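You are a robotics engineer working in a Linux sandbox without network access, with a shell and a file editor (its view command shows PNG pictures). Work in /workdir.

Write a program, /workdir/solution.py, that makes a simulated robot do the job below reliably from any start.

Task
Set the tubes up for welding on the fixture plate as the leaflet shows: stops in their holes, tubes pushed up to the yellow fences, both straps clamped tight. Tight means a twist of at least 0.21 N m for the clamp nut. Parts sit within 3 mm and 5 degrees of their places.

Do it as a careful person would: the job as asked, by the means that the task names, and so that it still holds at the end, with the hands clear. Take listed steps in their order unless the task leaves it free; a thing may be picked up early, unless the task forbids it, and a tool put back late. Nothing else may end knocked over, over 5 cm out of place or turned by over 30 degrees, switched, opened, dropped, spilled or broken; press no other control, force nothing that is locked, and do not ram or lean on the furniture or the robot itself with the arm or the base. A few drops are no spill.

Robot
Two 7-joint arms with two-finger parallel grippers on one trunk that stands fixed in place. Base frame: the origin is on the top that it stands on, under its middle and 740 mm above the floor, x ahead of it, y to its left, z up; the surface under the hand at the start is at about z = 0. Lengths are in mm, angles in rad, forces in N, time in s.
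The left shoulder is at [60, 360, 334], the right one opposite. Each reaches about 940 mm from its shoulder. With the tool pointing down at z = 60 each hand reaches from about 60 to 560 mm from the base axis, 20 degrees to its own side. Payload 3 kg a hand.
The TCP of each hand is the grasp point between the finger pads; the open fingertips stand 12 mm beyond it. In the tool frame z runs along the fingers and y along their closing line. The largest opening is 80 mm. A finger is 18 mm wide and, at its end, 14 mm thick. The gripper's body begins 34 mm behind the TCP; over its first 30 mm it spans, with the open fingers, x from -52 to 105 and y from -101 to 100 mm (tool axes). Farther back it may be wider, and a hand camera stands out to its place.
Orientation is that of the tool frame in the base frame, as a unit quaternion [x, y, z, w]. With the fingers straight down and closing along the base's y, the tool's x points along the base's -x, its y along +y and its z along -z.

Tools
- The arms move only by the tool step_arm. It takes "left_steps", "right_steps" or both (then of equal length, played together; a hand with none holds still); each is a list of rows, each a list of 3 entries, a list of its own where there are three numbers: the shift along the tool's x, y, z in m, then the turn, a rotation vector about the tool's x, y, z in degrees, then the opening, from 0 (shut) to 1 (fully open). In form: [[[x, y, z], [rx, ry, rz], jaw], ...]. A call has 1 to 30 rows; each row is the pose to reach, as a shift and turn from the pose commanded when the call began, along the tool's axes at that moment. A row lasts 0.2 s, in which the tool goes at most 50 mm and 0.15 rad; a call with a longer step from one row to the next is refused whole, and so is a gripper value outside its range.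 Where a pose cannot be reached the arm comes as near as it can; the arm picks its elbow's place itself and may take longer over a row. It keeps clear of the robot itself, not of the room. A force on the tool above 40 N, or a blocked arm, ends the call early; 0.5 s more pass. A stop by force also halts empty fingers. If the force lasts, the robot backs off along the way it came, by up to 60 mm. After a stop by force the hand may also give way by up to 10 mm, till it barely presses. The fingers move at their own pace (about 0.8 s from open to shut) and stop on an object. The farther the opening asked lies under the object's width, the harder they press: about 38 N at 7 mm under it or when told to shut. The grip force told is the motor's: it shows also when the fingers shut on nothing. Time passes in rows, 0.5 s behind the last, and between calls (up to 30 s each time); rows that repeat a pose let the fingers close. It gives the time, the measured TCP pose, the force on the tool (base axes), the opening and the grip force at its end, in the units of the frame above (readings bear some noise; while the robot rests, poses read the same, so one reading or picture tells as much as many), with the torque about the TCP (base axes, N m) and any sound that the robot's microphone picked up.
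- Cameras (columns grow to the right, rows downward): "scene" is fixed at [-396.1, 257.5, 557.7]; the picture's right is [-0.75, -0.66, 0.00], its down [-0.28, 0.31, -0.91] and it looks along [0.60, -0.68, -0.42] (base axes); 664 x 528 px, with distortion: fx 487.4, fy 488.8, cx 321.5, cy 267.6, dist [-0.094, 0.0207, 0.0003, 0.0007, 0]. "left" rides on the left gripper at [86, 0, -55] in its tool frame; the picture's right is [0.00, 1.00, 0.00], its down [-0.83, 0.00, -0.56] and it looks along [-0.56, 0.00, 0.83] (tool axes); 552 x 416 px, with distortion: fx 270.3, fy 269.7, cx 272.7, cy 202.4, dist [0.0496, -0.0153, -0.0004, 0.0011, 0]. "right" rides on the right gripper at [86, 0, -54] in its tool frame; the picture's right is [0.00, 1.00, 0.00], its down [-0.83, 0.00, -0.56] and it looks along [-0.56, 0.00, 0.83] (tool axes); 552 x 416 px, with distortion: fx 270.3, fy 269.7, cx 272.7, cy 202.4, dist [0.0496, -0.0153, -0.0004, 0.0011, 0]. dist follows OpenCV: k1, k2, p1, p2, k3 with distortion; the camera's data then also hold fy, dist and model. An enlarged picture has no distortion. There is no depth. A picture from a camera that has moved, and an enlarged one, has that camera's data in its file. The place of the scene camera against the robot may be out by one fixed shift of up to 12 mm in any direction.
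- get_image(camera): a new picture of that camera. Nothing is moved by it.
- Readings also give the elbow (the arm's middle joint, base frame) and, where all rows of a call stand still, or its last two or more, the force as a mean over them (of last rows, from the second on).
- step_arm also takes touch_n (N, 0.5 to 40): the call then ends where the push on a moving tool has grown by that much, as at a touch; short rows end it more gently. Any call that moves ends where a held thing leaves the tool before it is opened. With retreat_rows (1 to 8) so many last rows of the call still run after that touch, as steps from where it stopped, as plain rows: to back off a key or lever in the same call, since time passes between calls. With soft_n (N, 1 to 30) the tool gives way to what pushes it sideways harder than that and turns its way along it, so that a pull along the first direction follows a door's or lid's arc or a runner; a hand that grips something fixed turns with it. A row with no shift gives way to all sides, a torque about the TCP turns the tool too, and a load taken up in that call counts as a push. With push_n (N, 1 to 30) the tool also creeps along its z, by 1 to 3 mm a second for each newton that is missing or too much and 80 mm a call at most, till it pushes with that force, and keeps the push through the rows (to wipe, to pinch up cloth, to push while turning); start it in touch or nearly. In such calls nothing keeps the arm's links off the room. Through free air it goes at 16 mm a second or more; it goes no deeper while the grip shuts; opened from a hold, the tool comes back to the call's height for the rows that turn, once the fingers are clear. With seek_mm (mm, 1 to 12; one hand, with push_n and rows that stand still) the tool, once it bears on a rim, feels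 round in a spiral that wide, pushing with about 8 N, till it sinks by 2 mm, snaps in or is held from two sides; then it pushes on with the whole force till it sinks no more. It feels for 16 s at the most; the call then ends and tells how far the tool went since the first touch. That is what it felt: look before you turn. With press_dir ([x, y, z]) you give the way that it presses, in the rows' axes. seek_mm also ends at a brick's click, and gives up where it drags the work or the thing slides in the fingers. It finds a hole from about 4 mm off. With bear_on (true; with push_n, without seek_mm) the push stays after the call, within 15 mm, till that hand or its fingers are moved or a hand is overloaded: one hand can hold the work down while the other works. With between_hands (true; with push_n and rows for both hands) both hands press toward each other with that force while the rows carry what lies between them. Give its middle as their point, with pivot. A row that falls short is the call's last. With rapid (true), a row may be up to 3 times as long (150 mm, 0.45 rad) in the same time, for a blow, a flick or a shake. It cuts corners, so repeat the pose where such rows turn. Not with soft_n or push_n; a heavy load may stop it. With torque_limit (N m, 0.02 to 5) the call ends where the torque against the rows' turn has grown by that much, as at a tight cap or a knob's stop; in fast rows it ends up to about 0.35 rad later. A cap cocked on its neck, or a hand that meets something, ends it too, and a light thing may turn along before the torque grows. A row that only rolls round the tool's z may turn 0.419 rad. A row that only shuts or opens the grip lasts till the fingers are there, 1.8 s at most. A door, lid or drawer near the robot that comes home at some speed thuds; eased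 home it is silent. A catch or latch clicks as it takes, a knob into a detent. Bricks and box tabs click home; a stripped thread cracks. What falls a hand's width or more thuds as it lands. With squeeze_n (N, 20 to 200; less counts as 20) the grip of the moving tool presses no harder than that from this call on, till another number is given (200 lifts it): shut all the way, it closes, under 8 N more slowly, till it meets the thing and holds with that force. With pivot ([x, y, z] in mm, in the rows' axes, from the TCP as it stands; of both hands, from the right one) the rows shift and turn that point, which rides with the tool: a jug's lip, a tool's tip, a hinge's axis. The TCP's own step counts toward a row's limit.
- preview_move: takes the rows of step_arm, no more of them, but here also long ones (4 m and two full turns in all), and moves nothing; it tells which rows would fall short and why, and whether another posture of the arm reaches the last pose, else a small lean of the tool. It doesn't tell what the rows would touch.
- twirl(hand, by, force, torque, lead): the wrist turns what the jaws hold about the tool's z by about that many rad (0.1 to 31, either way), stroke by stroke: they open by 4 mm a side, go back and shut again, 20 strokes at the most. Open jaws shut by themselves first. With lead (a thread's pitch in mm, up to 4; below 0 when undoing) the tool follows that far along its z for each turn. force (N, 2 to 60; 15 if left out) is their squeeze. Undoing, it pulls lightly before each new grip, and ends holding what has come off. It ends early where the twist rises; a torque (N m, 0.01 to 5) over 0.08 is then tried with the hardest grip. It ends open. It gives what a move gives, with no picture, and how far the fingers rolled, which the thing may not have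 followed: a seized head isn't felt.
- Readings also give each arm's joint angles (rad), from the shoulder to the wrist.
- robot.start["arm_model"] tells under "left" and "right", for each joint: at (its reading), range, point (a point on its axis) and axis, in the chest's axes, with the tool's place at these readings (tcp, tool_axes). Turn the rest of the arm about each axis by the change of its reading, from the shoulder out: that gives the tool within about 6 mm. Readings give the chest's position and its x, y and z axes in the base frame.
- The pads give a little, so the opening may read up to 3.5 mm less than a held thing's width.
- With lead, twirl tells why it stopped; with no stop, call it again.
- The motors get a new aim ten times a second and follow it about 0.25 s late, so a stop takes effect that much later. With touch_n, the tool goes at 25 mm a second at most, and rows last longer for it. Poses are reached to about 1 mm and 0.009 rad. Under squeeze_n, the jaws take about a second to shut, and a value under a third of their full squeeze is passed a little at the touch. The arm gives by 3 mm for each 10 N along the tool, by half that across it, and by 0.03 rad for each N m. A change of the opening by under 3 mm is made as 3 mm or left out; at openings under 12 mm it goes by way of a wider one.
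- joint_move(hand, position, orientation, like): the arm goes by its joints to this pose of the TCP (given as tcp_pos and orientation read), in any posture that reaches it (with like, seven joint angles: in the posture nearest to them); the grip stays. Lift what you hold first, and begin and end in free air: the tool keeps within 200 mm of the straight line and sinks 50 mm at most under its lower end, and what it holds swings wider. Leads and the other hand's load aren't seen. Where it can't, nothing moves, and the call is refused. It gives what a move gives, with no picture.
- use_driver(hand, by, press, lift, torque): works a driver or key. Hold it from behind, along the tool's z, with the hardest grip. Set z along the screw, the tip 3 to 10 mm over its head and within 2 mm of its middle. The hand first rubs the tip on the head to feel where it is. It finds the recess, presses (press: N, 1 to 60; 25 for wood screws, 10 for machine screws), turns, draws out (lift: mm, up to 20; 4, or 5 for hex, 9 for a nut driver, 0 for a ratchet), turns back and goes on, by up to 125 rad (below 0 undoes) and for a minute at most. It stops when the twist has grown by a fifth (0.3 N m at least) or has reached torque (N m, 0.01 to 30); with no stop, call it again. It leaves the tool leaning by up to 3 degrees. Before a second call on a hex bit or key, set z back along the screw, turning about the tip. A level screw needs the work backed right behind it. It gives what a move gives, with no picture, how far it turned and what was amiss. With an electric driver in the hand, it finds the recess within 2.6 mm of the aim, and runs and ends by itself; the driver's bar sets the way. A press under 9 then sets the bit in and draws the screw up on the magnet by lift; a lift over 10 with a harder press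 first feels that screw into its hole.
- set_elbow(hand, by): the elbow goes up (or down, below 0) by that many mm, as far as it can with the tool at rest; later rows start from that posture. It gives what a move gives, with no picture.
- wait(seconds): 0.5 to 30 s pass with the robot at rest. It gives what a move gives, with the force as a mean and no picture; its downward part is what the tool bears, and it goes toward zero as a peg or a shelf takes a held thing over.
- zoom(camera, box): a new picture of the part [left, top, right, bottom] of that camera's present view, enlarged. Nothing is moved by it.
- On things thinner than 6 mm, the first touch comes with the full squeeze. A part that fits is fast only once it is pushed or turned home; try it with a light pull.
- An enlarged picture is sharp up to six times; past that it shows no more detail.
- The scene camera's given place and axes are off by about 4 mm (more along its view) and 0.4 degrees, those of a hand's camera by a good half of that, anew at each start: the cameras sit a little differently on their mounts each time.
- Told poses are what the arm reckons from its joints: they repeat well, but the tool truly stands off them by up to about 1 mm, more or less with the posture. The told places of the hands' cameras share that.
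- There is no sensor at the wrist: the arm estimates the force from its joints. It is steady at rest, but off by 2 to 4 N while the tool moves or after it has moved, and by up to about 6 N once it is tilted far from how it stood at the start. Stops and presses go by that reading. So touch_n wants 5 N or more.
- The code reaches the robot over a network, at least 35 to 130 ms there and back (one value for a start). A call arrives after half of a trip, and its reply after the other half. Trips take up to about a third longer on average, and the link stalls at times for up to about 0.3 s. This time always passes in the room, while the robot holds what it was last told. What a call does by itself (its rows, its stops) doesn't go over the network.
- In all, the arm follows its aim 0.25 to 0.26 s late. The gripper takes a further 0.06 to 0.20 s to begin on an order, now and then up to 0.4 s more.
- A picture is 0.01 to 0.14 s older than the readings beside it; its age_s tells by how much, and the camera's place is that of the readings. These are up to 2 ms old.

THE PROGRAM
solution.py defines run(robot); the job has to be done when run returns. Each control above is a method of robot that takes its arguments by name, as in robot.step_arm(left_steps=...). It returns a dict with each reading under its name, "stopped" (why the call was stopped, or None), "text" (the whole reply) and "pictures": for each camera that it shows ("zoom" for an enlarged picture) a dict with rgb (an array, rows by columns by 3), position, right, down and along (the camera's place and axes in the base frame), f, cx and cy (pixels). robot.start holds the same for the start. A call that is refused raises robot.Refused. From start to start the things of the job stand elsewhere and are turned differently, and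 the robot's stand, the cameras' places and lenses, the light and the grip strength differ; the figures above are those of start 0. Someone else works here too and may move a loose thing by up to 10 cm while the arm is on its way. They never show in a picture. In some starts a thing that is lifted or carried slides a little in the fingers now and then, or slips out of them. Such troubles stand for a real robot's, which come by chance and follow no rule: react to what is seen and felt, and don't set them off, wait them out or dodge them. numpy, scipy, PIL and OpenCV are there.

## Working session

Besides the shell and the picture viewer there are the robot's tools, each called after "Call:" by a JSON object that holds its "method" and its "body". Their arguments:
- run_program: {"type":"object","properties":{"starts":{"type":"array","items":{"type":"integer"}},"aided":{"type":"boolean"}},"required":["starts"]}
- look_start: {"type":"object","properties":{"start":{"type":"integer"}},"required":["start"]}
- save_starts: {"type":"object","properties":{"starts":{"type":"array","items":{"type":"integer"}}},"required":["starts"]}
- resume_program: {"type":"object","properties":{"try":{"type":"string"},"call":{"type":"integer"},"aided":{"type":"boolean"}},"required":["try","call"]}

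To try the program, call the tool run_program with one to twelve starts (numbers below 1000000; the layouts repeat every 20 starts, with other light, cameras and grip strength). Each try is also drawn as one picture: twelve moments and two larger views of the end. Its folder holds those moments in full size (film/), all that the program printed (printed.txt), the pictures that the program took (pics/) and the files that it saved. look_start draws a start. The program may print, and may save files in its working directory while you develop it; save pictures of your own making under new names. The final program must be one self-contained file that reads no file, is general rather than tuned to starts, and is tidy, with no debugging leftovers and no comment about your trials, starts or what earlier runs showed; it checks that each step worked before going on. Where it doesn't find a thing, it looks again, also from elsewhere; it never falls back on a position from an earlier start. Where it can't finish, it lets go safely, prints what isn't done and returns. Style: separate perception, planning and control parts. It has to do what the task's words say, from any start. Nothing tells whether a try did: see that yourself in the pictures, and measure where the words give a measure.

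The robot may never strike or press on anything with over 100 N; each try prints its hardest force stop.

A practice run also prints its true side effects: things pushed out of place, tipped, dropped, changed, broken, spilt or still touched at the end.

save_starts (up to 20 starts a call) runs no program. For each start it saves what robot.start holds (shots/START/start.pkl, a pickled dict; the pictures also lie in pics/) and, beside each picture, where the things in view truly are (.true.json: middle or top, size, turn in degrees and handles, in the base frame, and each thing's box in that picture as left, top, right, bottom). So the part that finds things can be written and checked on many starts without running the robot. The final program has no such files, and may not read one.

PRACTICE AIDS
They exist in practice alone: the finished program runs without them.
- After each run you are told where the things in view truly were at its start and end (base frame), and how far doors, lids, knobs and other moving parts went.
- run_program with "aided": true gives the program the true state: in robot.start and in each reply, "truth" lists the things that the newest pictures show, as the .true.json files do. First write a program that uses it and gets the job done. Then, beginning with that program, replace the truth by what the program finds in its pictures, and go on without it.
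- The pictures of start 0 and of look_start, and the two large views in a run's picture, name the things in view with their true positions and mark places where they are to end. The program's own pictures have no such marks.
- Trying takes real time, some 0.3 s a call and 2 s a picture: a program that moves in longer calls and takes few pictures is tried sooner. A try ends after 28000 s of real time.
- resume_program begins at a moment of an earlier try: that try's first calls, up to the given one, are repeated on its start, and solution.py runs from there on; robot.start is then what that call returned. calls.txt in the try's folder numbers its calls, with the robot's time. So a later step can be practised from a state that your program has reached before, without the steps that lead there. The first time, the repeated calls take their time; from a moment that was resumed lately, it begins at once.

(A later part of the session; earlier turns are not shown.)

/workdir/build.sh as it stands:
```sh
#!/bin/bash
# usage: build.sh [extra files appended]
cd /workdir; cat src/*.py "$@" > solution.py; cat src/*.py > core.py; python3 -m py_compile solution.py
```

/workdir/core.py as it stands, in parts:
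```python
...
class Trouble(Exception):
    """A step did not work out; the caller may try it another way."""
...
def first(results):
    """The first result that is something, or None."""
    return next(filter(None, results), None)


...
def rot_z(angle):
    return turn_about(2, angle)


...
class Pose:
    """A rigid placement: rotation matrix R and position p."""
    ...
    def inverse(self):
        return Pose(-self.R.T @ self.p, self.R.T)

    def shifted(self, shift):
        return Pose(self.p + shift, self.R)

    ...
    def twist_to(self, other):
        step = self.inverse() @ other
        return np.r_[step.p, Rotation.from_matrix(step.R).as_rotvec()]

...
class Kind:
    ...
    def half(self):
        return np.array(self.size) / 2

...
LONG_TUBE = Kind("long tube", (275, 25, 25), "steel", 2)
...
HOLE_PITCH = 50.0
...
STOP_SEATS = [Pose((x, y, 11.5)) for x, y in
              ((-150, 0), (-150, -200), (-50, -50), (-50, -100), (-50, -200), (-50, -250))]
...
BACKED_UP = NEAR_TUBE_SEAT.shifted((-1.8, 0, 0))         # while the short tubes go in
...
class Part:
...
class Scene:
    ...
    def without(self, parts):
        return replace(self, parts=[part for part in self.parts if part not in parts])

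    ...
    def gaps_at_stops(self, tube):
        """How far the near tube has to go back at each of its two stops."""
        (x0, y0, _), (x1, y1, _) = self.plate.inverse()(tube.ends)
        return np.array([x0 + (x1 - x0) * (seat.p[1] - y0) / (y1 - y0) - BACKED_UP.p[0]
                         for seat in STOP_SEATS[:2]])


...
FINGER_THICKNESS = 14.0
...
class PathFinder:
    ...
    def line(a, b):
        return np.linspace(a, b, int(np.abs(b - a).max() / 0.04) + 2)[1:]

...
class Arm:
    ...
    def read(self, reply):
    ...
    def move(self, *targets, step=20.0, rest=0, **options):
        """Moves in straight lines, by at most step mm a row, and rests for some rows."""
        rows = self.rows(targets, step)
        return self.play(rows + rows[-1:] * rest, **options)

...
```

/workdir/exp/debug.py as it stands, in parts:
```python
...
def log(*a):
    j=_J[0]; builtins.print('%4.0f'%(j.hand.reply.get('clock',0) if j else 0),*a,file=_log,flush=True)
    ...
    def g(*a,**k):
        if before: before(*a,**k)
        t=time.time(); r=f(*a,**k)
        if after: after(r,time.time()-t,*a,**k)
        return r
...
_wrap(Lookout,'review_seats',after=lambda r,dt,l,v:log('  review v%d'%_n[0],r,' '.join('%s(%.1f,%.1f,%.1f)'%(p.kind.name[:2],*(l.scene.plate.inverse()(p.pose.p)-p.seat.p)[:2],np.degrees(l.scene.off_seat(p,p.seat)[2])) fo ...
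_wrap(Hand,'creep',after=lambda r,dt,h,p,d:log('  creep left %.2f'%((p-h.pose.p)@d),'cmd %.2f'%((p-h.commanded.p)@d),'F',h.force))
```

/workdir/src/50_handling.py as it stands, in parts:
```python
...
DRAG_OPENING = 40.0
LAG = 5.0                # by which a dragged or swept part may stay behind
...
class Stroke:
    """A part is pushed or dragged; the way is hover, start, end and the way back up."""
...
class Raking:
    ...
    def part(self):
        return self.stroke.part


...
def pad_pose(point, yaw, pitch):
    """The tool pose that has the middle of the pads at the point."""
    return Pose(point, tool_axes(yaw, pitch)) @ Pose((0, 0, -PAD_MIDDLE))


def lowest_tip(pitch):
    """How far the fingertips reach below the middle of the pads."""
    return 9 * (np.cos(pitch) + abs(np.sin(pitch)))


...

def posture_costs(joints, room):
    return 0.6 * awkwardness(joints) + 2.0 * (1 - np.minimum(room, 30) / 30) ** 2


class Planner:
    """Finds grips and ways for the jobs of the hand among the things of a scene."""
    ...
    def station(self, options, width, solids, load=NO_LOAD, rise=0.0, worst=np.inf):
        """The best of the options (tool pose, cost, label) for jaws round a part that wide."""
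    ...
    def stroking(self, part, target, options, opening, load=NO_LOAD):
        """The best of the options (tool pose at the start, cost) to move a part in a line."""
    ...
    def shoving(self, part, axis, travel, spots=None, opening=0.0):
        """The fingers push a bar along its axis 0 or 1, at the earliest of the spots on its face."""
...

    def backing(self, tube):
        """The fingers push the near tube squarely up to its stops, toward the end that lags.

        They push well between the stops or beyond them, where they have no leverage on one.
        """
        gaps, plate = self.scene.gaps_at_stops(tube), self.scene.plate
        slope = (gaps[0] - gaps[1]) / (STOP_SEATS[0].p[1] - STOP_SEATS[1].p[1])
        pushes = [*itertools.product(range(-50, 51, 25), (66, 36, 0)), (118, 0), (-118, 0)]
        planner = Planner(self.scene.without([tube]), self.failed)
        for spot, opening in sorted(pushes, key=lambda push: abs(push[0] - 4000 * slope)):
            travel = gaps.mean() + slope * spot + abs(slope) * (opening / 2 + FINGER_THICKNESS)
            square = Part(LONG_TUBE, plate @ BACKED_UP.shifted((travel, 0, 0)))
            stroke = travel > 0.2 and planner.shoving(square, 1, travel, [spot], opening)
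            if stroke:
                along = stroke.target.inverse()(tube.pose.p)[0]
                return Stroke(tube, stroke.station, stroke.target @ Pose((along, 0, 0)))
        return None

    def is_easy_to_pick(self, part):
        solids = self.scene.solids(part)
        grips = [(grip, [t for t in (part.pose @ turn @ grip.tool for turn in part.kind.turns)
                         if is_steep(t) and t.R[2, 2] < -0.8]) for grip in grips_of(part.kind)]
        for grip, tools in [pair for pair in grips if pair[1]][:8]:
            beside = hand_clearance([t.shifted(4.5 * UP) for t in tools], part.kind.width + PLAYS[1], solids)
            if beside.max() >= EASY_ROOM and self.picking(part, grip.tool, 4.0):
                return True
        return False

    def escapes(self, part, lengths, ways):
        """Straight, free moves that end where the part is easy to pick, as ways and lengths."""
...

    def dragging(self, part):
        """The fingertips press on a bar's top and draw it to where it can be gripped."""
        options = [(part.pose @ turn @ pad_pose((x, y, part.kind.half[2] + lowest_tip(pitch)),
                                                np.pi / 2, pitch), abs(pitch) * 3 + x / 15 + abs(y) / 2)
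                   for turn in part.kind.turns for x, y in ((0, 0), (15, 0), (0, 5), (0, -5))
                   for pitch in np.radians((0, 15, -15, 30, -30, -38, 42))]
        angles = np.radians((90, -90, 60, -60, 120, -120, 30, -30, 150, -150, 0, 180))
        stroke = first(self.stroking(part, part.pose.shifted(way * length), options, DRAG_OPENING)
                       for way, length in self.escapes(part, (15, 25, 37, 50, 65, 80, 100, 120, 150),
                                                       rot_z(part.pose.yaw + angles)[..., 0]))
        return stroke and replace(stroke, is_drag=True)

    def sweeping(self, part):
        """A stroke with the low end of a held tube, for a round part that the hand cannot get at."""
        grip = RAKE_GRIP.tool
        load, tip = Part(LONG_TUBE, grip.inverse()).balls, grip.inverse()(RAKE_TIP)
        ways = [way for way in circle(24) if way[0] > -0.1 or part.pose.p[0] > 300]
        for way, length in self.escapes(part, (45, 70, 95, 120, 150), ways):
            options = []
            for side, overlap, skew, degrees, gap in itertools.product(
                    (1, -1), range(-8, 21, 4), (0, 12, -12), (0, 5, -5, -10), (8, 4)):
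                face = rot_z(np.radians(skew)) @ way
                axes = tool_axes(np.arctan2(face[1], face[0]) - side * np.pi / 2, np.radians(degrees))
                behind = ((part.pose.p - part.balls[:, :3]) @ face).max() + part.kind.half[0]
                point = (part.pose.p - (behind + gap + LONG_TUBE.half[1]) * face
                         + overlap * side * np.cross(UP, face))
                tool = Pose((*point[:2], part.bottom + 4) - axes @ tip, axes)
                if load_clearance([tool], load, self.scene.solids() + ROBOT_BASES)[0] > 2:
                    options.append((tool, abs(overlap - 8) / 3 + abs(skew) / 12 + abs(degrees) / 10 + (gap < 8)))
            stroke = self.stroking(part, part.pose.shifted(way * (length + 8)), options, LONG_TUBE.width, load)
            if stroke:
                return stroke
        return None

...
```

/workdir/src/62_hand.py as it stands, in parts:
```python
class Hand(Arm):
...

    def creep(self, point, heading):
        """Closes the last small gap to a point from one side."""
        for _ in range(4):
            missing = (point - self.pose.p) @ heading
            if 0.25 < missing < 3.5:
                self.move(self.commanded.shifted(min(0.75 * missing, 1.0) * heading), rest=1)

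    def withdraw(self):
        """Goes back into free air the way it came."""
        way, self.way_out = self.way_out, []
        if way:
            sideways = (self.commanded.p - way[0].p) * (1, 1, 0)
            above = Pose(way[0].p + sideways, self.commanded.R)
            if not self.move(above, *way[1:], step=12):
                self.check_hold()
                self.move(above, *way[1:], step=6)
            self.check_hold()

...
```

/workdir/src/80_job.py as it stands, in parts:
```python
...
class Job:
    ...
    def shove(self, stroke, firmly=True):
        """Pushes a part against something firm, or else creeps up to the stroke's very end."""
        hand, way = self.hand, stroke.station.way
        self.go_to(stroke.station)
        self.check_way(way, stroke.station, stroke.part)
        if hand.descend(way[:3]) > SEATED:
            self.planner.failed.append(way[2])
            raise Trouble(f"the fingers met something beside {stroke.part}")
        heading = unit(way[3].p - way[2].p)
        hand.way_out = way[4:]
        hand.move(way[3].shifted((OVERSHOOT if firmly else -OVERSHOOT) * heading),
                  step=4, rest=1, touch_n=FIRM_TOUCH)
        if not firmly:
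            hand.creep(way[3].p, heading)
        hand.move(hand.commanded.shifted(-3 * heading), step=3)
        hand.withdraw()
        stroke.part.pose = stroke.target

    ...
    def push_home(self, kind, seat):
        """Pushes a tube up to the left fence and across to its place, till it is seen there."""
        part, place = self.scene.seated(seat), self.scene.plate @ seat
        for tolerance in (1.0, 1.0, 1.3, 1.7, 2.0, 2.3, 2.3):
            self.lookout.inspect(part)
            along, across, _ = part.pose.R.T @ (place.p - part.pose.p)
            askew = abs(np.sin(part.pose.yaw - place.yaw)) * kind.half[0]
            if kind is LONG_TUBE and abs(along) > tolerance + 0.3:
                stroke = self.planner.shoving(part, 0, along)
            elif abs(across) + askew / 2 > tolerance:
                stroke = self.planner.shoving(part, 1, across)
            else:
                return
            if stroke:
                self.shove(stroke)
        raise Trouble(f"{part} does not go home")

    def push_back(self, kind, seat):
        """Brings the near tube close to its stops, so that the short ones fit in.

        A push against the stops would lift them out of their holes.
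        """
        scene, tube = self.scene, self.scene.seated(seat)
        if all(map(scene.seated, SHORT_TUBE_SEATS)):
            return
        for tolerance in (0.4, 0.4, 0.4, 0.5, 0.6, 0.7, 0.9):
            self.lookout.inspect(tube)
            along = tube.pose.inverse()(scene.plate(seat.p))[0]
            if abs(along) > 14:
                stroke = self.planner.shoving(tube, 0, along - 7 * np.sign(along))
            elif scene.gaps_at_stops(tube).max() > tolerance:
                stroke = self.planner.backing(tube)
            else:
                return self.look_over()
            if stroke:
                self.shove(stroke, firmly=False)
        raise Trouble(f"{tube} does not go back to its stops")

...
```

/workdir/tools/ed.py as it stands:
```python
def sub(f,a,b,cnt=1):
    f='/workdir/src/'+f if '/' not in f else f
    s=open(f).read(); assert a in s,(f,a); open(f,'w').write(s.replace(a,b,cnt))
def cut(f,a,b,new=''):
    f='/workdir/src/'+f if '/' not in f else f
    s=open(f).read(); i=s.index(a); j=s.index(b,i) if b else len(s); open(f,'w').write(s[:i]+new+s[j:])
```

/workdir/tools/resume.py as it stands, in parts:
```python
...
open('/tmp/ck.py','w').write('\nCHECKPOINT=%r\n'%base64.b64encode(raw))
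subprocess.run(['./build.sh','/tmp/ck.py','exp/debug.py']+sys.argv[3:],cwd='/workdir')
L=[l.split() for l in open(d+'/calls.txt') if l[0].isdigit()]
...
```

```bash
cd /workdir && export OMP_NUM_THREADS=1 && grep -A8 "firmly" runs/034_start77/log.txt | grep -v shift | cut -c1-170 | head -24; cat > /tmp/e7.py <<'EOF'
exec(open('tools/ed.py').read())
f='src/50_handling.py'
cut(f,"    def backing(self, tube):","    def is_easy_to_pick",'''    def backing(self, tube):
        """A push that brings the near tube toward its stops, but not against either of them.

        Spread fingers push in its middle; where one end is well ahead, shut ones push the other.
        """
        gaps, plate = self.scene.gaps_at_stops(tube), self.scene.plate
        slope = (gaps[0] - gaps[1]) / (STOP_SEATS[0].p[1] - STOP_SEATS[1].p[1])
        pushes = [(0, 66), (20, 66), (-20, 66), (0, 36)] if gaps.min() > 0.2 * np.ptp(gaps) + 0.5 else []
        pushes += [(np.copysign(spot, slope), 0) for spot in (118, 125)]
        planner = Planner(self.scene.without([tube]), self.failed)
        for spot, opening in pushes:
            gap = gaps.mean() + slope * spot + abs(slope) * (opening / 2 + FINGER_THICKNESS)
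            travel = gap - (0.0 if opening else 0.1 * max(gaps.min(), 0))
            square = Part(LONG_TUBE, plate @ BACKED_UP.shifted((gap, 0, 0)))
            stroke = travel > 0.2 and planner.shoving(square, 1, travel, [spot], opening)
            if stroke:
                return Stroke(tube, stroke.station, pushed(tube, stroke.target, None if opening else spot))
        return None

''')
sub(f,"def posture_costs(joints, room):",'''def pushed(bar, line, spot):
    """Where a bar ends that is pushed up to a line, squarely or at one spot near an end."""
    near, far = sorted(line.inverse()(bar.ends), key=lambda end: abs(end[0] - (spot or 0)))
    along = (near[0] + far[0]) / 2
    pivot = far + 0.2 * (near - far)
    slope = 0.0 if spot is None else pivot[1] / (pivot[0] - spot)
    return line @ Pose((along, slope * (along - (spot or 0)), 0), rot_z(slope))


def posture_costs(joints, room):''')
cut(f,"    def dragging(self, part):","    def sweeping(self, part):",'''    def drawing(self, part, shift):
        """The fingertips press on a bar's top and draw it along."""
        options = [(part.pose @ turn @ pad_pose((x, y, part.kind.half[2] + lowest_tip(pitch)),
                                                np.pi / 2, pitch), abs(pitch) * 3 + x / 15 + abs(y) / 2)
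                   for turn in part.kind.turns for x, y in ((0, 0), (15, 0), (0, 5), (0, -5))
                   for pitch in np.radians((0, 15, -15, 30, -30, -38, 42))]
        stroke = self.stroking(part, part.pose.shifted(shift), options, DRAG_OPENING)
        return stroke and replace(stroke, is_drag=True)

    def dragging(self, part):
        """Draws a bar to where it can be gripped."""
        angles = np.radians((90, -90, 60, -60, 120, -120, 30, -30, 150, -150, 0, 180))
        return first(self.drawing(part, way * length)
                     for way, length in self.escapes(part, (15, 25, 37, 50, 65, 80, 100, 120, 150),
                                                     rot_z(part.pose.yaw + angles)[..., 0]))

''')
f='src/62_hand.py'
cut(f,"    def creep(self, point, heading):","    def withdraw(self):",'''    def creep(self, goal, heading, lever):
        """Closes the last small gap to a pose, so that no point within the lever goes past it."""
        for _ in range(4):
            askew = abs(goal.R[2] @ goal.twist_to(self.pose)[3:])
            missing = (goal.p - self.pose.p) @ heading - lever * askew
            if 0.25 < missing < 3.5:
                self.move(self.commanded.shifted(min(0.75 * missing, 1.0) * heading), rest=1)

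''')
f='src/80_job.py'
sub(f,"            hand.creep(way[3].p, heading)\n","            hand.creep(way[3], heading, 2 * HOLE_PITCH if stroke.station.opening else 0)\n")
sub(f,"""                stroke = self.planner.shoving(part, 1, across)
            else:
                return
            if stroke:
                self.shove(stroke)
        raise Trouble(f"{part} does not go home")
""","""                shift = (across + np.copysign(LAG, across)) * part.pose.R[:, 1]
                stroke = self.planner.shoving(part, 1, across) or self.planner.drawing(part, shift)
            else:
                return
            if stroke:
                (self.drag if stroke.is_drag else self.shove)(stroke)
        raise Trouble(f"{part} does not go home")
""")
sub(f,"(1.0, 1.0, 1.3, 1.7, 2.0, 2.3, 2.3)","(1.0, 1.0, 1.3, 1.7, 2.0, 2.3, 2.6)")
sub(f,"(0.4, 0.4, 0.4, 0.5, 0.6, 0.7, 0.9)","(0.4, 0.4, 0.4, 0.5, 0.5, 0.5, 0.6, 0.7, 0.8, 0.9)")
f='exp/debug.py'
sub(f,"lambda r,dt,h,p,d:log('  creep left %.2f'%((p-h.pose.p)@d),'cmd %.2f'%((p-h.commanded.p)@d),","lambda r,dt,h,g,d,l:log('  creep left %.2f'%((g.p-h.pose.p)@d),'cmd %.2f'%((g.p-h.commanded.p)@d),'deg %.2f'%np.degrees(g.R[2]@g.twist_to(h.pose)[3:]),")
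EOF
python3 /tmp/e7.py && ./build.sh exp/debug.py && (timeout 560 python3 tools/mock.py -p 18 & timeout 560 python3 tools/mock.py 10 4; wait) | cut -c1-730
```

```text
 417 shove {'firmly': False} 66 the long tube at (263, -473) [-22.93   0.01  -0.  ] (289,-439,39.5 y179 p0) cost 1.2
 429   descend gap -0.4 off [-0.33 -0.44] cmd [ 0.13 -0.05 -0.5 ] deg 0.18 F [ 2.5 -0.8 -0.2] 
 431   play True [ 262.9 -438.9   40. ] want [ 262.61 -438.74   39.5 ] F [ 4.3 -1.  -0.5] 
 432   creep left 0.19 cmd 0.20 F [ 4.8 -0.5 -0.6]
 441   settle v40 long tube m 1.00 s 1.00 d [0.75 1.05 0.  ] at [ 240.64 -471.49   33.  ] e 1.00
 441   inspect v40 long tube [-1.15 -8.82  0.  ] deg 0.08
 441 shove {'firmly': False} 66 the long tube at (241, -473) [-0.65  0.   -0.  ] (271,-464,39.5 y179 p0) cost 0.1
 457   descend gap 0.6 off [-0.    0.25] cmd [0.3  0.16 0.3 ] deg 0.31 F [ 1.4 -1.5 -1.2] 
 458   play True [ 262.6 -464.    40.1] want [ 262.6  -463.74   39.5 ] F [ 2.4 -0.6 -0.7] 
 459   creep left 0.10 cmd 0.30 F [ 3.  -0.9 -1. ]
 468   settle v41 long tube m 1.00 s 1.00 d [0.34 1.35 0.  ] at [ 240.23 -471.2    33.  ] e 1.00
 468   inspect v41 long tube [-1.6  -8.78  0.  ] deg 0.21
 468 shove {'firmly': False} 66 the long tube at (240, -473) [-0.2  0.  -0. ] (271,-489,39.5 y179 p0) cost 0.2
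 480   descend gap 0.1 off [0.19 0.15] cmd [0.61 0.55 0.21] deg 0.19 F [ 1.6  0.  -0.3] 
 482   play True [ 262.6 -488.7   39.6] want [ 262.58 -488.74   39.5 ] F [ 1.9 -1.4 -1.4] 
 484   creep left 0.12 cmd -0.03 F [ 2.7 -2.1 -0.9]
 494   settle v42 long tube m 1.00 s 1.00 d [0.37 1.41 0.  ] at [ 240.26 -471.1    33.  ] e 1.00
 494   inspect v42 long tube [-1.78 -8.71  0.  ] deg 0.13
10 OK 20s stL p-15>p-15 c7; aside:stop; stL p50>p-40 c3; shove o66 (295,-384,39 y180 p0) c2.1; aside:strap; drag:short 24
18 OK 37s stL p0>p-15 c7; aside:stop; stL p54>p-36 c4; shove o0 (220,-630,39 y90 p0) c0.5; shove o0 (245,-246,39 y180 p0) c3.6; shove o0 (262,-490,39 y89 p0) c1.9; shove o0 (236,-246,41 y89 p15) c1.4; shove o0 (228,-482,39 y89 p0) c0.8; shove o0 (226,-246,41 y-90 p-15) c1.4; drag:short 37; drag:strap 80
4 OK 18s shove o66 (287,-564,39 y0 p0) c1.3; drag:short 120; drag:strap 80
```

```bash
cd /workdir && export OMP_NUM_THREADS=1 && python3 - <<'EOF'
exec(open('tools/ed.py').read())
sub('src/50_handling.py',"0.2 * np.ptp(gaps) + 0.5 else","0.2 * np.ptp(gaps) + 0.2 else")
EOF
./build.sh exp/debug.py && python3 -m pyflakes core.py 2>/dev/null | head
```

```text
(no output)
```

Call:
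{"method": "run_program", "body": {"starts": [83,79,98,65,66,67,69,71,73,74]}}

```text
start 83: the program ran to its end; ended at 2201 s after 1144 calls; force stops 0; side effects: none; picture: runs/035_start83/film.png
truly, at the start (base frame, mm): long tube middle [443.0, 79.0, 13.0], turned -2.0 degrees; long tube middle [472.0, -50.0, 13.0], turned -7.0 degrees; short tube middle [158.0, -92.0, 13.0], turned -14.0 degrees; short tube middle [493.0, -260.0, 13.0], turned 69.0 degrees; round stop middle [450.0, -452.0, 17.0], turned 46.0 degrees; clamp strap middle [439.0, -554.0, 6.0], turned -91.0 degrees; clamp strap middle [411.0, -603.0, 6.0], turned -89.0 degrees; clamp nut middle [490.0, -681.0, 6.0], turned 6.0 degrees; clamp nut middle [506.0, -503.0, 6.0], turned 158.0 degrees; welding leaflet middle [645.0, -382.0, 133.0], turned -89.0 degrees; rubber glide middle [486.0, 144.0, 6.0], turned -90.0 degrees; rubber glide middle [414.0, 144.0, 6.0], turned -90.0 degrees; knurled foot middle [331.0, 144.0, 24.0], turned -90.0 degrees; rubber glide middle [486.0, 216.0, 6.0], turned -90.0 degrees; rubber glide middle [414.0, 216.0, 6.0], turned -90.0 degrees
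truly, at the end (base frame, mm): long tube middle [241.0, -315.0, 33.0], turned -90.0 degrees; long tube middle [390.0, -315.0, 33.0], turned 90.0 degrees; short tube middle [316.0, -190.0, 33.0], turned 0.0 degrees; short tube middle [316.0, -290.0, 33.0], turned 180.0 degrees; short tube middle [316.0, -440.0, 33.0], turned 180.0 degrees; round stop middle [315.0, -415.0, 26.0], turned -129.0 degrees; round stop middle [315.0, -315.0, 26.0], turned 71.0 degrees; round stop middle [315.0, -265.0, 26.0], turned -47.0 degrees; round stop middle [215.0, -415.0, 26.0], turned 20.0 degrees; round stop middle [215.0, -215.0, 26.0], turned 120.0 degrees; round stop middle [315.0, -465.0, 26.0], turned -138.0 degrees; clamp strap middle [315.0, -365.0, 51.0], turned -90.0 degrees; clamp strap middle [315.0, -216.0, 51.0], turned -90.0 degrees; clamp nut middle [315.0, -365.0, 63.0], turned 176.0 degrees; clamp nut middle [315.0, -215.0, 63.0], turned -139.0 degrees; stop block middle [260.0, -615.0, 9.0], turned -90.0 degrees
Planning anew: the arm cannot follow the way.
Looking again: the long tube sits askew in the fingers.
Looking again: the long tube sits askew in the fingers.
Planning anew: the arm cannot follow the way.
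Looking again: the long tube at (523, 49) is no longer there.
Planning anew: the stop at (187, -550) lies otherwise than it seemed.
Looking again: the short tube at (370, -725) is no longer there.
Looking again: the short tube at (370, -725) is no longer there.
Looking again: the short tube at (370, -725) is no longer there.
Looking again: the short tube at (418, -614) is no longer there.
The tubes are set up and both straps are clamped.

start 79: the program ran to its end; ended at 1311 s after 692 calls; force stops 0; side effects: none; picture: runs/035_start79/film.png
truly, at the start (base frame, mm): long tube middle [469.0, -81.0, 13.0], turned 0.0 degrees; long tube middle [231.0, -180.0, 13.0], turned -15.0 degrees; short tube middle [293.0, -270.0, 13.0], turned 5.0 degrees; short tube middle [446.0, -225.0, 13.0], turned 8.0 degrees; short tube middle [394.0, -848.0, 13.0], turned 165.0 degrees; round stop middle [270.0, -661.0, 17.0], turned -70.0 degrees; round stop middle [137.0, -619.0, 17.0], turned -23.0 degrees; round stop middle [210.0, -877.0, 17.0], turned -74.0 degrees; round stop middle [143.0, -435.0, 12.0], turned 93.0 degrees; round stop middle [623.0, -782.0, 17.0], turned -128.0 degrees; round stop middle [137.0, -794.0, 17.0], turned -163.0 degrees; clamp strap middle [423.0, -688.0, 6.0], turned -95.0 degrees; clamp strap middle [462.0, -760.0, 6.0], turned -87.0 degrees; clamp nut middle [475.0, -449.0, 6.0], turned -176.0 degrees; clamp nut middle [458.0, -526.0, 6.0], turned 73.0 degrees; rubber glide middle [486.0, -6.0, 6.0], turned -90.0 degrees
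truly, at the end (base frame, mm): long tube middle [241.0, -465.0, 33.0], turned 90.0 degrees; long tube middle [390.0, -465.0, 33.0], turned -90.0 degrees; short tube middle [316.0, -440.0, 33.0], turned 0.0 degrees; short tube middle [316.0, -340.0, 33.0], turned 0.0 degrees; short tube middle [316.0, -591.0, 33.0], turned 0.0 degrees; round stop middle [215.0, -365.0, 26.0], turned -24.0 degrees; round stop middle [315.0, -415.0, 26.0], turned 8.0 degrees; round stop middle [315.0, -565.0, 26.0], turned 31.0 degrees; round stop middle [315.0, -615.0, 26.0], turned 105.0 degrees; round stop middle [315.0, -465.0, 26.0], turned -158.0 degrees; round stop middle [215.0, -565.0, 26.0], turned -42.0 degrees; clamp strap middle [315.0, -515.0, 51.0], turned 90.0 degrees; clamp strap middle [315.0, -365.0, 51.0], turned -90.0 degrees; clamp nut middle [315.0, -365.0, 63.0], turned 4.0 degrees; clamp nut middle [315.0, -515.0, 63.0], turned 13.0 degrees; stop block middle [260.0, -765.0, 9.0], turned -90.0 degrees
Looking again: the strap at (462, -759) is no longer there.
The tubes are set up and both straps are clamped.

start 98: the program ran to its end; ended at 632 s after 340 calls; force stops 4, the hardest at 46 N; side effects: none; picture: runs/035_start98/film.png
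truly, at the start (base frame, mm): long tube middle [374.0, 4.0, 13.0], turned 1.0 degrees; long tube middle [294.0, -54.0, 13.0], turned 0.0 degrees; short tube middle [237.0, -153.0, 13.0], turned -157.0 degrees; short tube middle [423.0, -328.0, 13.0], turned -109.0 degrees; short tube middle [352.0, -716.0, 13.0], turned -1.0 degrees; round stop middle [411.0, -512.0, 17.0], turned -92.0 degrees; round stop middle [345.0, -581.0, 12.0], turned -1.0 degrees; round stop middle [400.0, -557.0, 17.0], turned 22.0 degrees; round stop middle [369.0, -656.0, 17.0], turned -157.0 degrees; round stop middle [296.0, -595.0, 17.0], turned -54.0 degrees; clamp strap middle [443.0, -603.0, 6.0], turned 91.0 degrees; clamp strap middle [430.0, -761.0, 6.0], turned -89.0 degrees; clamp nut middle [438.0, -177.0, 6.0], turned 94.0 degrees; clamp nut middle [438.0, -438.0, 6.0], turned -103.0 degrees; welding leaflet middle [580.0, -356.0, 133.0], turned -93.0 degrees; rubber glide middle [436.0, 94.0, 6.0], turned -90.0 degrees
truly, at the end (base frame, mm): long tube middle [374.0, 4.0, 13.0], turned 1.0 degrees; long tube middle [294.0, -54.0, 13.0], turned 0.0 degrees; short tube middle [423.0, -328.0, 13.0], turned -109.0 degrees; short tube middle [352.0, -716.0, 13.0], turned -1.0 degrees; round stop middle [265.0, -365.0, 26.0], turned 179.0 degrees; round stop middle [345.0, -581.0, 12.0], turned -1.0 degrees; round stop middle [165.0, -465.0, 26.0], turned 25.0 degrees; round stop middle [265.0, -315.0, 26.0], turned -15.0 degrees; clamp strap middle [443.0, -603.0, 6.0], turned 91.0 degrees; clamp strap middle [430.0, -761.0, 6.0], turned -89.0 degrees; clamp nut middle [438.0, -177.0, 6.0], turned 94.0 degrees; clamp nut middle [438.0, -438.0, 6.0], turned -103.0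 degrees; upturned stool frame middle [285.0, 415.0, 60.0], turned -90.0 degrees; feet leaflet middle [579.0, 415.0, 133.0], turned -90.0 degrees
Looking again: the stop does not go down into its place.
Looking again: the stop does not go down into its place.
Looking again: the stop does not go down into its place.
Looking again: the stop does not go down into its place.
Looking again: the stop is not in the fingers.
Looking again: the arm was stopped on its way: stopped (right hand): the force on the tool passed its limit at 44 N (the readings 
Once more: the arm was stopped on its way: stopped (right hand): the force on the tool passed its limit at 46 N (the readings are 
Once more: the arm was stopped on its way: stopped (right hand): the force on the tool passed its limit at 41 N (the readings are 
Once more: the arm was stopped on its way: stopped (right hand): the force on the tool passed its limit at 41 N (the readings are 
The job is not finished: the hand cannot get free.
Not done: put in (stop), put in (stop), put in (long tube), push home (long tube), put in (long tube), push back (long tube), put

start 65: the program ran to its end; ended at 1313 s after 668 calls; force stops 0; side effects: none; picture: runs/035_start65/film.png
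truly, at the start (base frame, mm): long tube middle [383.0, 13.0, 13.0], turned -10.0 degrees; long tube middle [358.0, -63.0, 13.0], turned -1.0 degrees; short tube middle [238.0, -151.0, 13.0], turned -134.0 degrees; short tube middle [475.0, -175.0, 13.0], turned 97.0 degrees; short tube middle [485.0, -751.0, 13.0], turned -12.0 degrees; round stop middle [419.0, -557.0, 17.0], turned 118.0 degrees; round stop middle [388.0, -687.0, 17.0], turned -84.0 degrees; round stop middle [364.0, -755.0, 17.0], turned -86.0 degrees; round stop middle [129.0, -555.0, 17.0], turned -55.0 degrees; round stop middle [502.0, -364.0, 17.0], turned 5.0 degrees; round stop middle [144.0, -495.0, 17.0], turned -89.0 degrees; clamp strap middle [423.0, -602.0, 6.0], turned -91.0 degrees; clamp strap middle [417.0, -647.0, 6.0], turned -90.0 degrees; clamp nut middle [479.0, -534.0, 6.0], turned 158.0 degrees; clamp nut middle [488.0, -287.0, 6.0], turned 33.0 degrees; rubber glide middle [486.0, 94.0, 6.0], turned -90.0 degrees
truly, at the end (base frame, mm): long tube middle [241.0, -365.0, 33.0], turned 90.0 degrees; long tube middle [390.0, -365.0, 33.0], turned -90.0 degrees; short tube middle [316.0, -240.0, 33.0], turned 180.0 degrees; short tube middle [316.0, -340.0, 33.0], turned -180.0 degrees; short tube middle [316.0, -491.0, 33.0], turned 0.0 degrees; round stop middle [215.0, -265.0, 26.0], turned 58.0 degrees; round stop middle [315.0, -365.0, 26.0], turned -99.0 degrees; round stop middle [315.0, -515.0, 26.0], turned 49.0 degrees; round stop middle [215.0, -465.0, 26.0], turned 112.0 degrees; round stop middle [315.0, -315.0, 26.0], turned 37.0 degrees; round stop middle [315.0, -465.0, 26.0], turned 136.0 degrees; clamp strap middle [314.0, -416.0, 51.0], turned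 -90.0 degrees; clamp strap middle [315.0, -265.0, 51.0], turned -90.0 degrees; clamp nut middle [315.0, -415.0, 63.0], turned 166.0 degrees; clamp nut middle [315.0, -265.0, 63.0], turned 165.0 degrees; stop block middle [260.0, -665.0, 9.0], turned -90.0 degrees
Looking again: the stop at (419, -557) is no longer there.
Looking again: the nut at (316, -265) is no longer there.
The tubes are set up and both straps are clamped.

start 66: the program ran to its end; ended at 1166 s after 601 calls; force stops 0; side effects: none; picture: runs/035_start66/film.png
truly, at the start (base frame, mm): long tube middle [308.0, -92.0, 13.0], turned -5.0 degrees; long tube middle [277.0, -167.0, 13.0], turned -176.0 degrees; short tube middle [343.0, -259.0, 13.0], turned 145.0 degrees; short tube middle [477.0, -391.0, 13.0], turned 56.0 degrees; short tube middle [110.0, -775.0, 13.0], turned 142.0 degrees; round stop middle [560.0, -742.0, 17.0], turned 32.0 degrees; round stop middle [335.0, -711.0, 17.0], turned 22.0 degrees; round stop middle [221.0, -881.0, 17.0], turned -41.0 degrees; round stop middle [499.0, -692.0, 17.0], turned -125.0 degrees; round stop middle [398.0, -711.0, 17.0], turned -71.0 degrees; round stop middle [151.0, -484.0, 17.0], turned -16.0 degrees; clamp strap middle [445.0, -634.0, 6.0], turned -1.0 degrees; clamp strap middle [438.0, -824.0, 6.0], turned -71.0 degrees; clamp nut middle [495.0, -494.0, 6.0], turned 4.0 degrees; clamp nut middle [508.0, -628.0, 6.0], turned 115.0 degrees; stop block middle [260.0, -765.0, 9.0], turned -90.0 degrees
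truly, at the end (base frame, mm): long tube middle [390.0, -465.0, 33.0], turned -90.0 degrees; long tube middle [241.0, -465.0, 33.0], turned -90.0 degrees; short tube middle [316.0, -440.0, 33.0], turned 180.0 degrees; short tube middle [316.0, -590.0, 33.0], turned 0.0 degrees; short tube middle [316.0, -340.0, 33.0], turned -180.0 degrees; round stop middle [315.0, -565.0, 26.0], turned -44.0 degrees; round stop middle [215.0, -565.0, 26.0], turned 23.0 degrees; round stop middle [315.0, -615.0, 26.0], turned 79.0 degrees; round stop middle [315.0, -465.0, 26.0], turned 40.0 degrees; round stop middle [315.0, -415.0, 26.0], turned -41.0 degrees; round stop middle [215.0, -365.0, 26.0], turned -45.0 degrees; clamp strap middle [315.0, -364.0, 51.0], turned -90.0 degrees; clamp strap middle [314.0, -516.0, 51.0], turned -90.0 degrees; clamp nut middle [315.0, -365.0, 63.0], turned -124.0 degrees; clamp nut middle [315.0, -515.0, 63.0], turned 87.0 degrees; stop block middle [260.0, -765.0, 9.0], turned -90.0 degrees
Looking again: the strap at (445, -633) is no longer there.
The tubes are set up and both straps are clamped.

start 67: the program ran to its end; ended at 1446 s after 712 calls; force stops 0; side effects: none; picture: runs/035_start67/film.png
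truly, at the start (base frame, mm): long tube middle [503.0, -107.0, 13.0], turned 5.0 degrees; long tube middle [512.0, -182.0, 13.0], turned -2.0 degrees; short tube middle [207.0, -166.0, 13.0], turned 67.0 degrees; short tube middle [331.0, -258.0, 13.0], turned 3.0 degrees; short tube middle [405.0, -820.0, 13.0], turned 0.0 degrees; round stop middle [173.0, -469.0, 17.0], turned -62.0 degrees; round stop middle [145.0, -665.0, 17.0], turned -79.0 degrees; round stop middle [398.0, -868.0, 17.0], turned -49.0 degrees; round stop middle [127.0, -572.0, 17.0], turned -104.0 degrees; round stop middle [349.0, -754.0, 17.0], turned -69.0 degrees; round stop middle [67.0, -673.0, 17.0], turned -101.0 degrees; clamp strap middle [418.0, -665.0, 6.0], turned -86.0 degrees; clamp strap middle [520.0, -758.0, 6.0], turned -85.0 degrees; clamp nut middle [475.0, -535.0, 6.0], turned -29.0 degrees; clamp nut middle [479.0, -461.0, 6.0], turned 23.0 degrees; rubber glide middle [486.0, -6.0, 6.0], turned -90.0 degrees
truly, at the end (base frame, mm): long tube middle [241.0, -465.0, 33.0], turned 90.0 degrees; long tube middle [390.0, -465.0, 33.0], turned 90.0 degrees; short tube middle [316.0, -340.0, 33.0], turned 0.0 degrees; short tube middle [316.0, -440.0, 33.0], turned -180.0 degrees; short tube middle [316.0, -590.0, 33.0], turned 0.0 degrees; round stop middle [315.0, -465.0, 26.0], turned 178.0 degrees; round stop middle [315.0, -415.0, 26.0], turned -50.0 degrees; round stop middle [315.0, -565.0, 26.0], turned 71.0 degrees; round stop middle [215.0, -565.0, 26.0], turned -104.0 degrees; round stop middle [315.0, -615.0, 26.0], turned 146.0 degrees; round stop middle [215.0, -365.0, 26.0], turned 34.0 degrees; clamp strap middle [314.0, -515.0, 51.0], turned -90.0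 degrees; clamp strap middle [315.0, -366.0, 51.0], turned -91.0 degrees; clamp nut middle [315.0, -515.0, 63.0], turned -81.0 degrees; clamp nut middle [315.0, -365.0, 63.0], turned 21.0 degrees; stop block middle [260.0, -765.0, 9.0], turned -90.0 degrees
Looking again: the stop at (348, -755) is no longer there.
Looking again: the nut at (315, -365) does not get tight on its strap.
Looking again: the nut at (315, -365) does not get tight on its strap.
The tubes are set up and both straps are clamped.

start 69: the program ran to its end; ended at 1068 s after 566 calls; force stops 0; side effects: none; picture: runs/035_start69/film.png
truly, at the start (base frame, mm): long tube middle [557.0, -107.0, 13.0], turned 180.0 degrees; long tube middle [370.0, -154.0, 13.0], turned -1.0 degrees; short tube middle [247.0, -250.0, 13.0], turned -36.0 degrees; short tube middle [468.0, -286.0, 13.0], turned 89.0 degrees; short tube middle [68.0, -589.0, 13.0], turned -111.0 degrees; round stop middle [165.0, -483.0, 17.0], turned 49.0 degrees; round stop middle [81.0, -729.0, 17.0], turned 127.0 degrees; round stop middle [23.0, -763.0, 17.0], turned -98.0 degrees; round stop middle [106.0, -461.0, 17.0], turned -175.0 degrees; round stop middle [448.0, -754.0, 17.0], turned -128.0 degrees; round stop middle [206.0, -658.0, 17.0], turned 21.0 degrees; clamp strap middle [558.0, -759.0, 6.0], turned -46.0 degrees; clamp strap middle [439.0, -654.0, 6.0], turned -88.0 degrees; clamp nut middle [363.0, -771.0, 6.0], turned -110.0 degrees; clamp nut middle [497.0, -608.0, 6.0], turned 85.0 degrees; rubber glide middle [486.0, -6.0, 6.0], turned -90.0 degrees
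truly, at the end (base frame, mm): long tube middle [241.0, -465.0, 33.0], turned 90.0 degrees; long tube middle [390.0, -466.0, 33.0], turned 90.0 degrees; short tube middle [316.0, -340.0, 33.0], turned 180.0 degrees; short tube middle [316.0, -440.0, 33.0], turned 180.0 degrees; short tube middle [316.0, -589.0, 33.0], turned -180.0 degrees; round stop middle [315.0, -565.0, 26.0], turned -85.0 degrees; round stop middle [215.0, -365.0, 26.0], turned -98.0 degrees; round stop middle [215.0, -565.0, 26.0], turned -98.0 degrees; round stop middle [315.0, -615.0, 26.0], turned 125.0 degrees; round stop middle [315.0, -465.0, 26.0], turned 142.0 degrees; round stop middle [315.0, -415.0, 26.0], turned -39.0 degrees; clamp strap middle [315.0, -366.0, 51.0], turned 90.0 degrees; clamp strap middle [316.0, -514.0, 51.0], turned -90.0 degrees; clamp nut middle [315.0, -515.0, 63.0], turned -106.0 degrees; clamp nut middle [315.0, -365.0, 63.0], turned -6.0 degrees; stop block middle [260.0, -765.0, 9.0], turned -90.0 degrees
The tubes are set up and both straps are clamped.

start 71: the program ran to its end; ended at 1151 s after 591 calls; force stops 0; side effects: none; picture: runs/035_start71/film.png
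truly, at the start (base frame, mm): long tube middle [419.0, -76.0, 13.0], turned -1.0 degrees; long tube middle [323.0, -143.0, 13.0], turned 7.0 degrees; short tube middle [230.0, -246.0, 13.0], turned -158.0 degrees; short tube middle [455.0, -244.0, 13.0], turned -10.0 degrees; short tube middle [428.0, -836.0, 13.0], turned 155.0 degrees; round stop middle [144.0, -550.0, 17.0], turned 4.0 degrees; round stop middle [44.0, -823.0, 17.0], turned 82.0 degrees; round stop middle [270.0, -878.0, 17.0], turned 127.0 degrees; round stop middle [465.0, -484.0, 17.0], turned -138.0 degrees; round stop middle [518.0, -543.0, 17.0], turned 116.0 degrees; round stop middle [502.0, -615.0, 17.0], turned -118.0 degrees; clamp strap middle [81.0, -654.0, 6.0], turned -10.0 degrees; clamp strap middle [425.0, -756.0, 6.0], turned -90.0 degrees; clamp nut middle [478.0, -329.0, 6.0], turned -18.0 degrees; clamp nut middle [548.0, -716.0, 6.0], turned 30.0 degrees; stop block middle [260.0, -765.0, 9.0], turned -90.0 degrees
truly, at the end (base frame, mm): long tube middle [241.0, -465.0, 33.0], turned 90.0 degrees; long tube middle [390.0, -465.0, 33.0], turned 90.0 degrees; short tube middle [316.0, -340.0, 33.0], turned 0.0 degrees; short tube middle [316.0, -440.0, 33.0], turned 180.0 degrees; short tube middle [316.0, -589.0, 33.0], turned 0.0 degrees; round stop middle [215.0, -565.0, 26.0], turned 5.0 degrees; round stop middle [315.0, -565.0, 26.0], turned -154.0 degrees; round stop middle [315.0, -615.0, 26.0], turned -113.0 degrees; round stop middle [215.0, -365.0, 26.0], turned -3.0 degrees; round stop middle [315.0, -415.0, 26.0], turned 146.0 degrees; round stop middle [315.0, -465.0, 26.0], turned -104.0 degrees; clamp strap middle [316.0, -515.0, 51.0], turned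 90.0 degrees; clamp strap middle [315.0, -365.0, 51.0], turned -90.0 degrees; clamp nut middle [315.0, -365.0, 63.0], turned -142.0 degrees; clamp nut middle [315.0, -515.0, 63.0], turned -36.0 degrees; stop block middle [260.0, -765.0, 9.0], turned -90.0 degrees
Looking again: the short tube at (450, -791) is no longer there.
The tubes are set up and both straps are clamped.

start 73: the program ran to its end; ended at 2124 s after 1140 calls; force stops 1, the hardest at 40 N; side effects: none; picture: runs/035_start73/film.png
truly, at the start (base frame, mm): long tube middle [410.0, -93.0, 13.0], turned -177.0 degrees; long tube middle [331.0, -152.0, 13.0], turned 3.0 degrees; short tube middle [210.0, -234.0, 13.0], turned -165.0 degrees; short tube middle [468.0, -215.0, 13.0], turned -178.0 degrees; short tube middle [459.0, -813.0, 13.0], turned 1.0 degrees; round stop middle [164.0, -547.0, 17.0], turned -134.0 degrees; round stop middle [349.0, -833.0, 17.0], turned 28.0 degrees; round stop middle [134.0, -625.0, 17.0], turned -62.0 degrees; round stop middle [497.0, -561.0, 17.0], turned -9.0 degrees; round stop middle [569.0, -852.0, 17.0], turned -17.0 degrees; round stop middle [407.0, -875.0, 17.0], turned -52.0 degrees; clamp strap middle [450.0, -710.0, 6.0], turned -92.0 degrees; clamp strap middle [464.0, -756.0, 6.0], turned -88.0 degrees; clamp nut middle [476.0, -662.0, 6.0], turned 80.0 degrees; clamp nut middle [503.0, -409.0, 6.0], turned 9.0 degrees; rubber glide middle [486.0, -6.0, 6.0], turned -90.0 degrees
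truly, at the end (base frame, mm): long tube middle [241.0, -465.0, 33.0], turned -90.0 degrees; long tube middle [390.0, -465.0, 33.0], turned 90.0 degrees; short tube middle [316.0, -340.0, 33.0], turned 0.0 degrees; short tube middle [316.0, -441.0, 33.0], turned 0.0 degrees; short tube middle [316.0, -590.0, 33.0], turned 0.0 degrees; round stop middle [211.0, -366.0, 32.0], turned 168.0 degrees; round stop middle [315.0, -465.0, 26.0], turned 148.0 degrees; round stop middle [315.0, -565.0, 26.0], turned -153.0 degrees; round stop middle [315.0, -415.0, 26.0], turned 22.0 degrees; round stop middle [215.0, -565.0, 26.0], turned 99.0 degrees; round stop middle [315.0, -615.0, 26.0], turned 6.0 degrees; clamp strap middle [316.0, -514.0, 51.0], turned 90.0 degrees; clamp strap middle [315.0, -365.0, 51.0], turned -90.0 degrees; clamp nut middle [315.0, -515.0, 63.0], turned -98.0 degrees; clamp nut middle [315.0, -365.0, 63.0], turned -106.0 degrees; stop block middle [260.0, -765.0, 9.0], turned -90.0 degrees
Looking again: the fingers met something beside the long tube at (369, -475).
Looking again: the long tube at (374, -527) does not go home.
Planning anew: the short tube at (315, -587) is not down in its place.
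Looking again: a part has left its place.
Looking again: the short tube at (316, -588) is no longer there.
Planning anew: the stop at (209, -571) lies otherwise than it seemed.
Looking again: no stop can be gripped.
Looking again: the stop sits askew in the fingers.
The tubes are set up and both straps are clamped.

start 74: the program ran to its end; ended at 1030 s after 538 calls; force stops 0; side effects: none; picture: runs/035_start74/film.png
truly, at the start (base frame, mm): long tube middle [268.0, -80.0, 13.0], turned -2.0 degrees; long tube middle [205.0, -151.0, 13.0], turned -8.0 degrees; short tube middle [267.0, -249.0, 13.0], turned -154.0 degrees; short tube middle [479.0, -347.0, 13.0], turned 66.0 degrees; short tube middle [490.0, -837.0, 13.0], turned -10.0 degrees; round stop middle [73.0, -869.0, 17.0], turned 178.0 degrees; round stop middle [381.0, -807.0, 17.0], turned 148.0 degrees; round stop middle [380.0, -749.0, 17.0], turned 33.0 degrees; round stop middle [233.0, -883.0, 17.0], turned -66.0 degrees; round stop middle [228.0, -661.0, 17.0], turned -55.0 degrees; round stop middle [169.0, -573.0, 17.0], turned -132.0 degrees; clamp strap middle [418.0, -695.0, 6.0], turned -90.0 degrees; clamp strap middle [107.0, -738.0, 6.0], turned 30.0 degrees; clamp nut middle [487.0, -523.0, 6.0], turned -20.0 degrees; clamp nut middle [493.0, -595.0, 6.0], turned -95.0 degrees; rubber glide middle [486.0, -6.0, 6.0], turned -90.0 degrees
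truly, at the end (base frame, mm): long tube middle [390.0, -465.0, 33.0], turned -90.0 degrees; long tube middle [241.0, -465.0, 33.0], turned -90.0 degrees; short tube middle [316.0, -441.0, 33.0], turned 0.0 degrees; short tube middle [316.0, -340.0, 33.0], turned 0.0 degrees; short tube middle [316.0, -590.0, 33.0], turned 0.0 degrees; round stop middle [315.0, -565.0, 26.0], turned -61.0 degrees; round stop middle [315.0, -465.0, 26.0], turned -121.0 degrees; round stop middle [315.0, -415.0, 26.0], turned -12.0 degrees; round stop middle [315.0, -615.0, 26.0], turned 54.0 degrees; round stop middle [215.0, -365.0, 26.0], turned -10.0 degrees; round stop middle [215.0, -565.0, 26.0], turned -132.0 degrees; clamp strap middle [316.0, -515.0, 51.0], turned 90.0 degrees; clamp strap middle [315.0, -365.0, 51.0], turned -90.0 degrees; clamp nut middle [315.0, -365.0, 63.0], turned -35.0 degrees; clamp nut middle [315.0, -515.0, 63.0], turned 83.0 degrees; stop block middle [260.0, -765.0, 9.0], turned -90.0 degrees
The tubes are set up and both straps are clamped.
```

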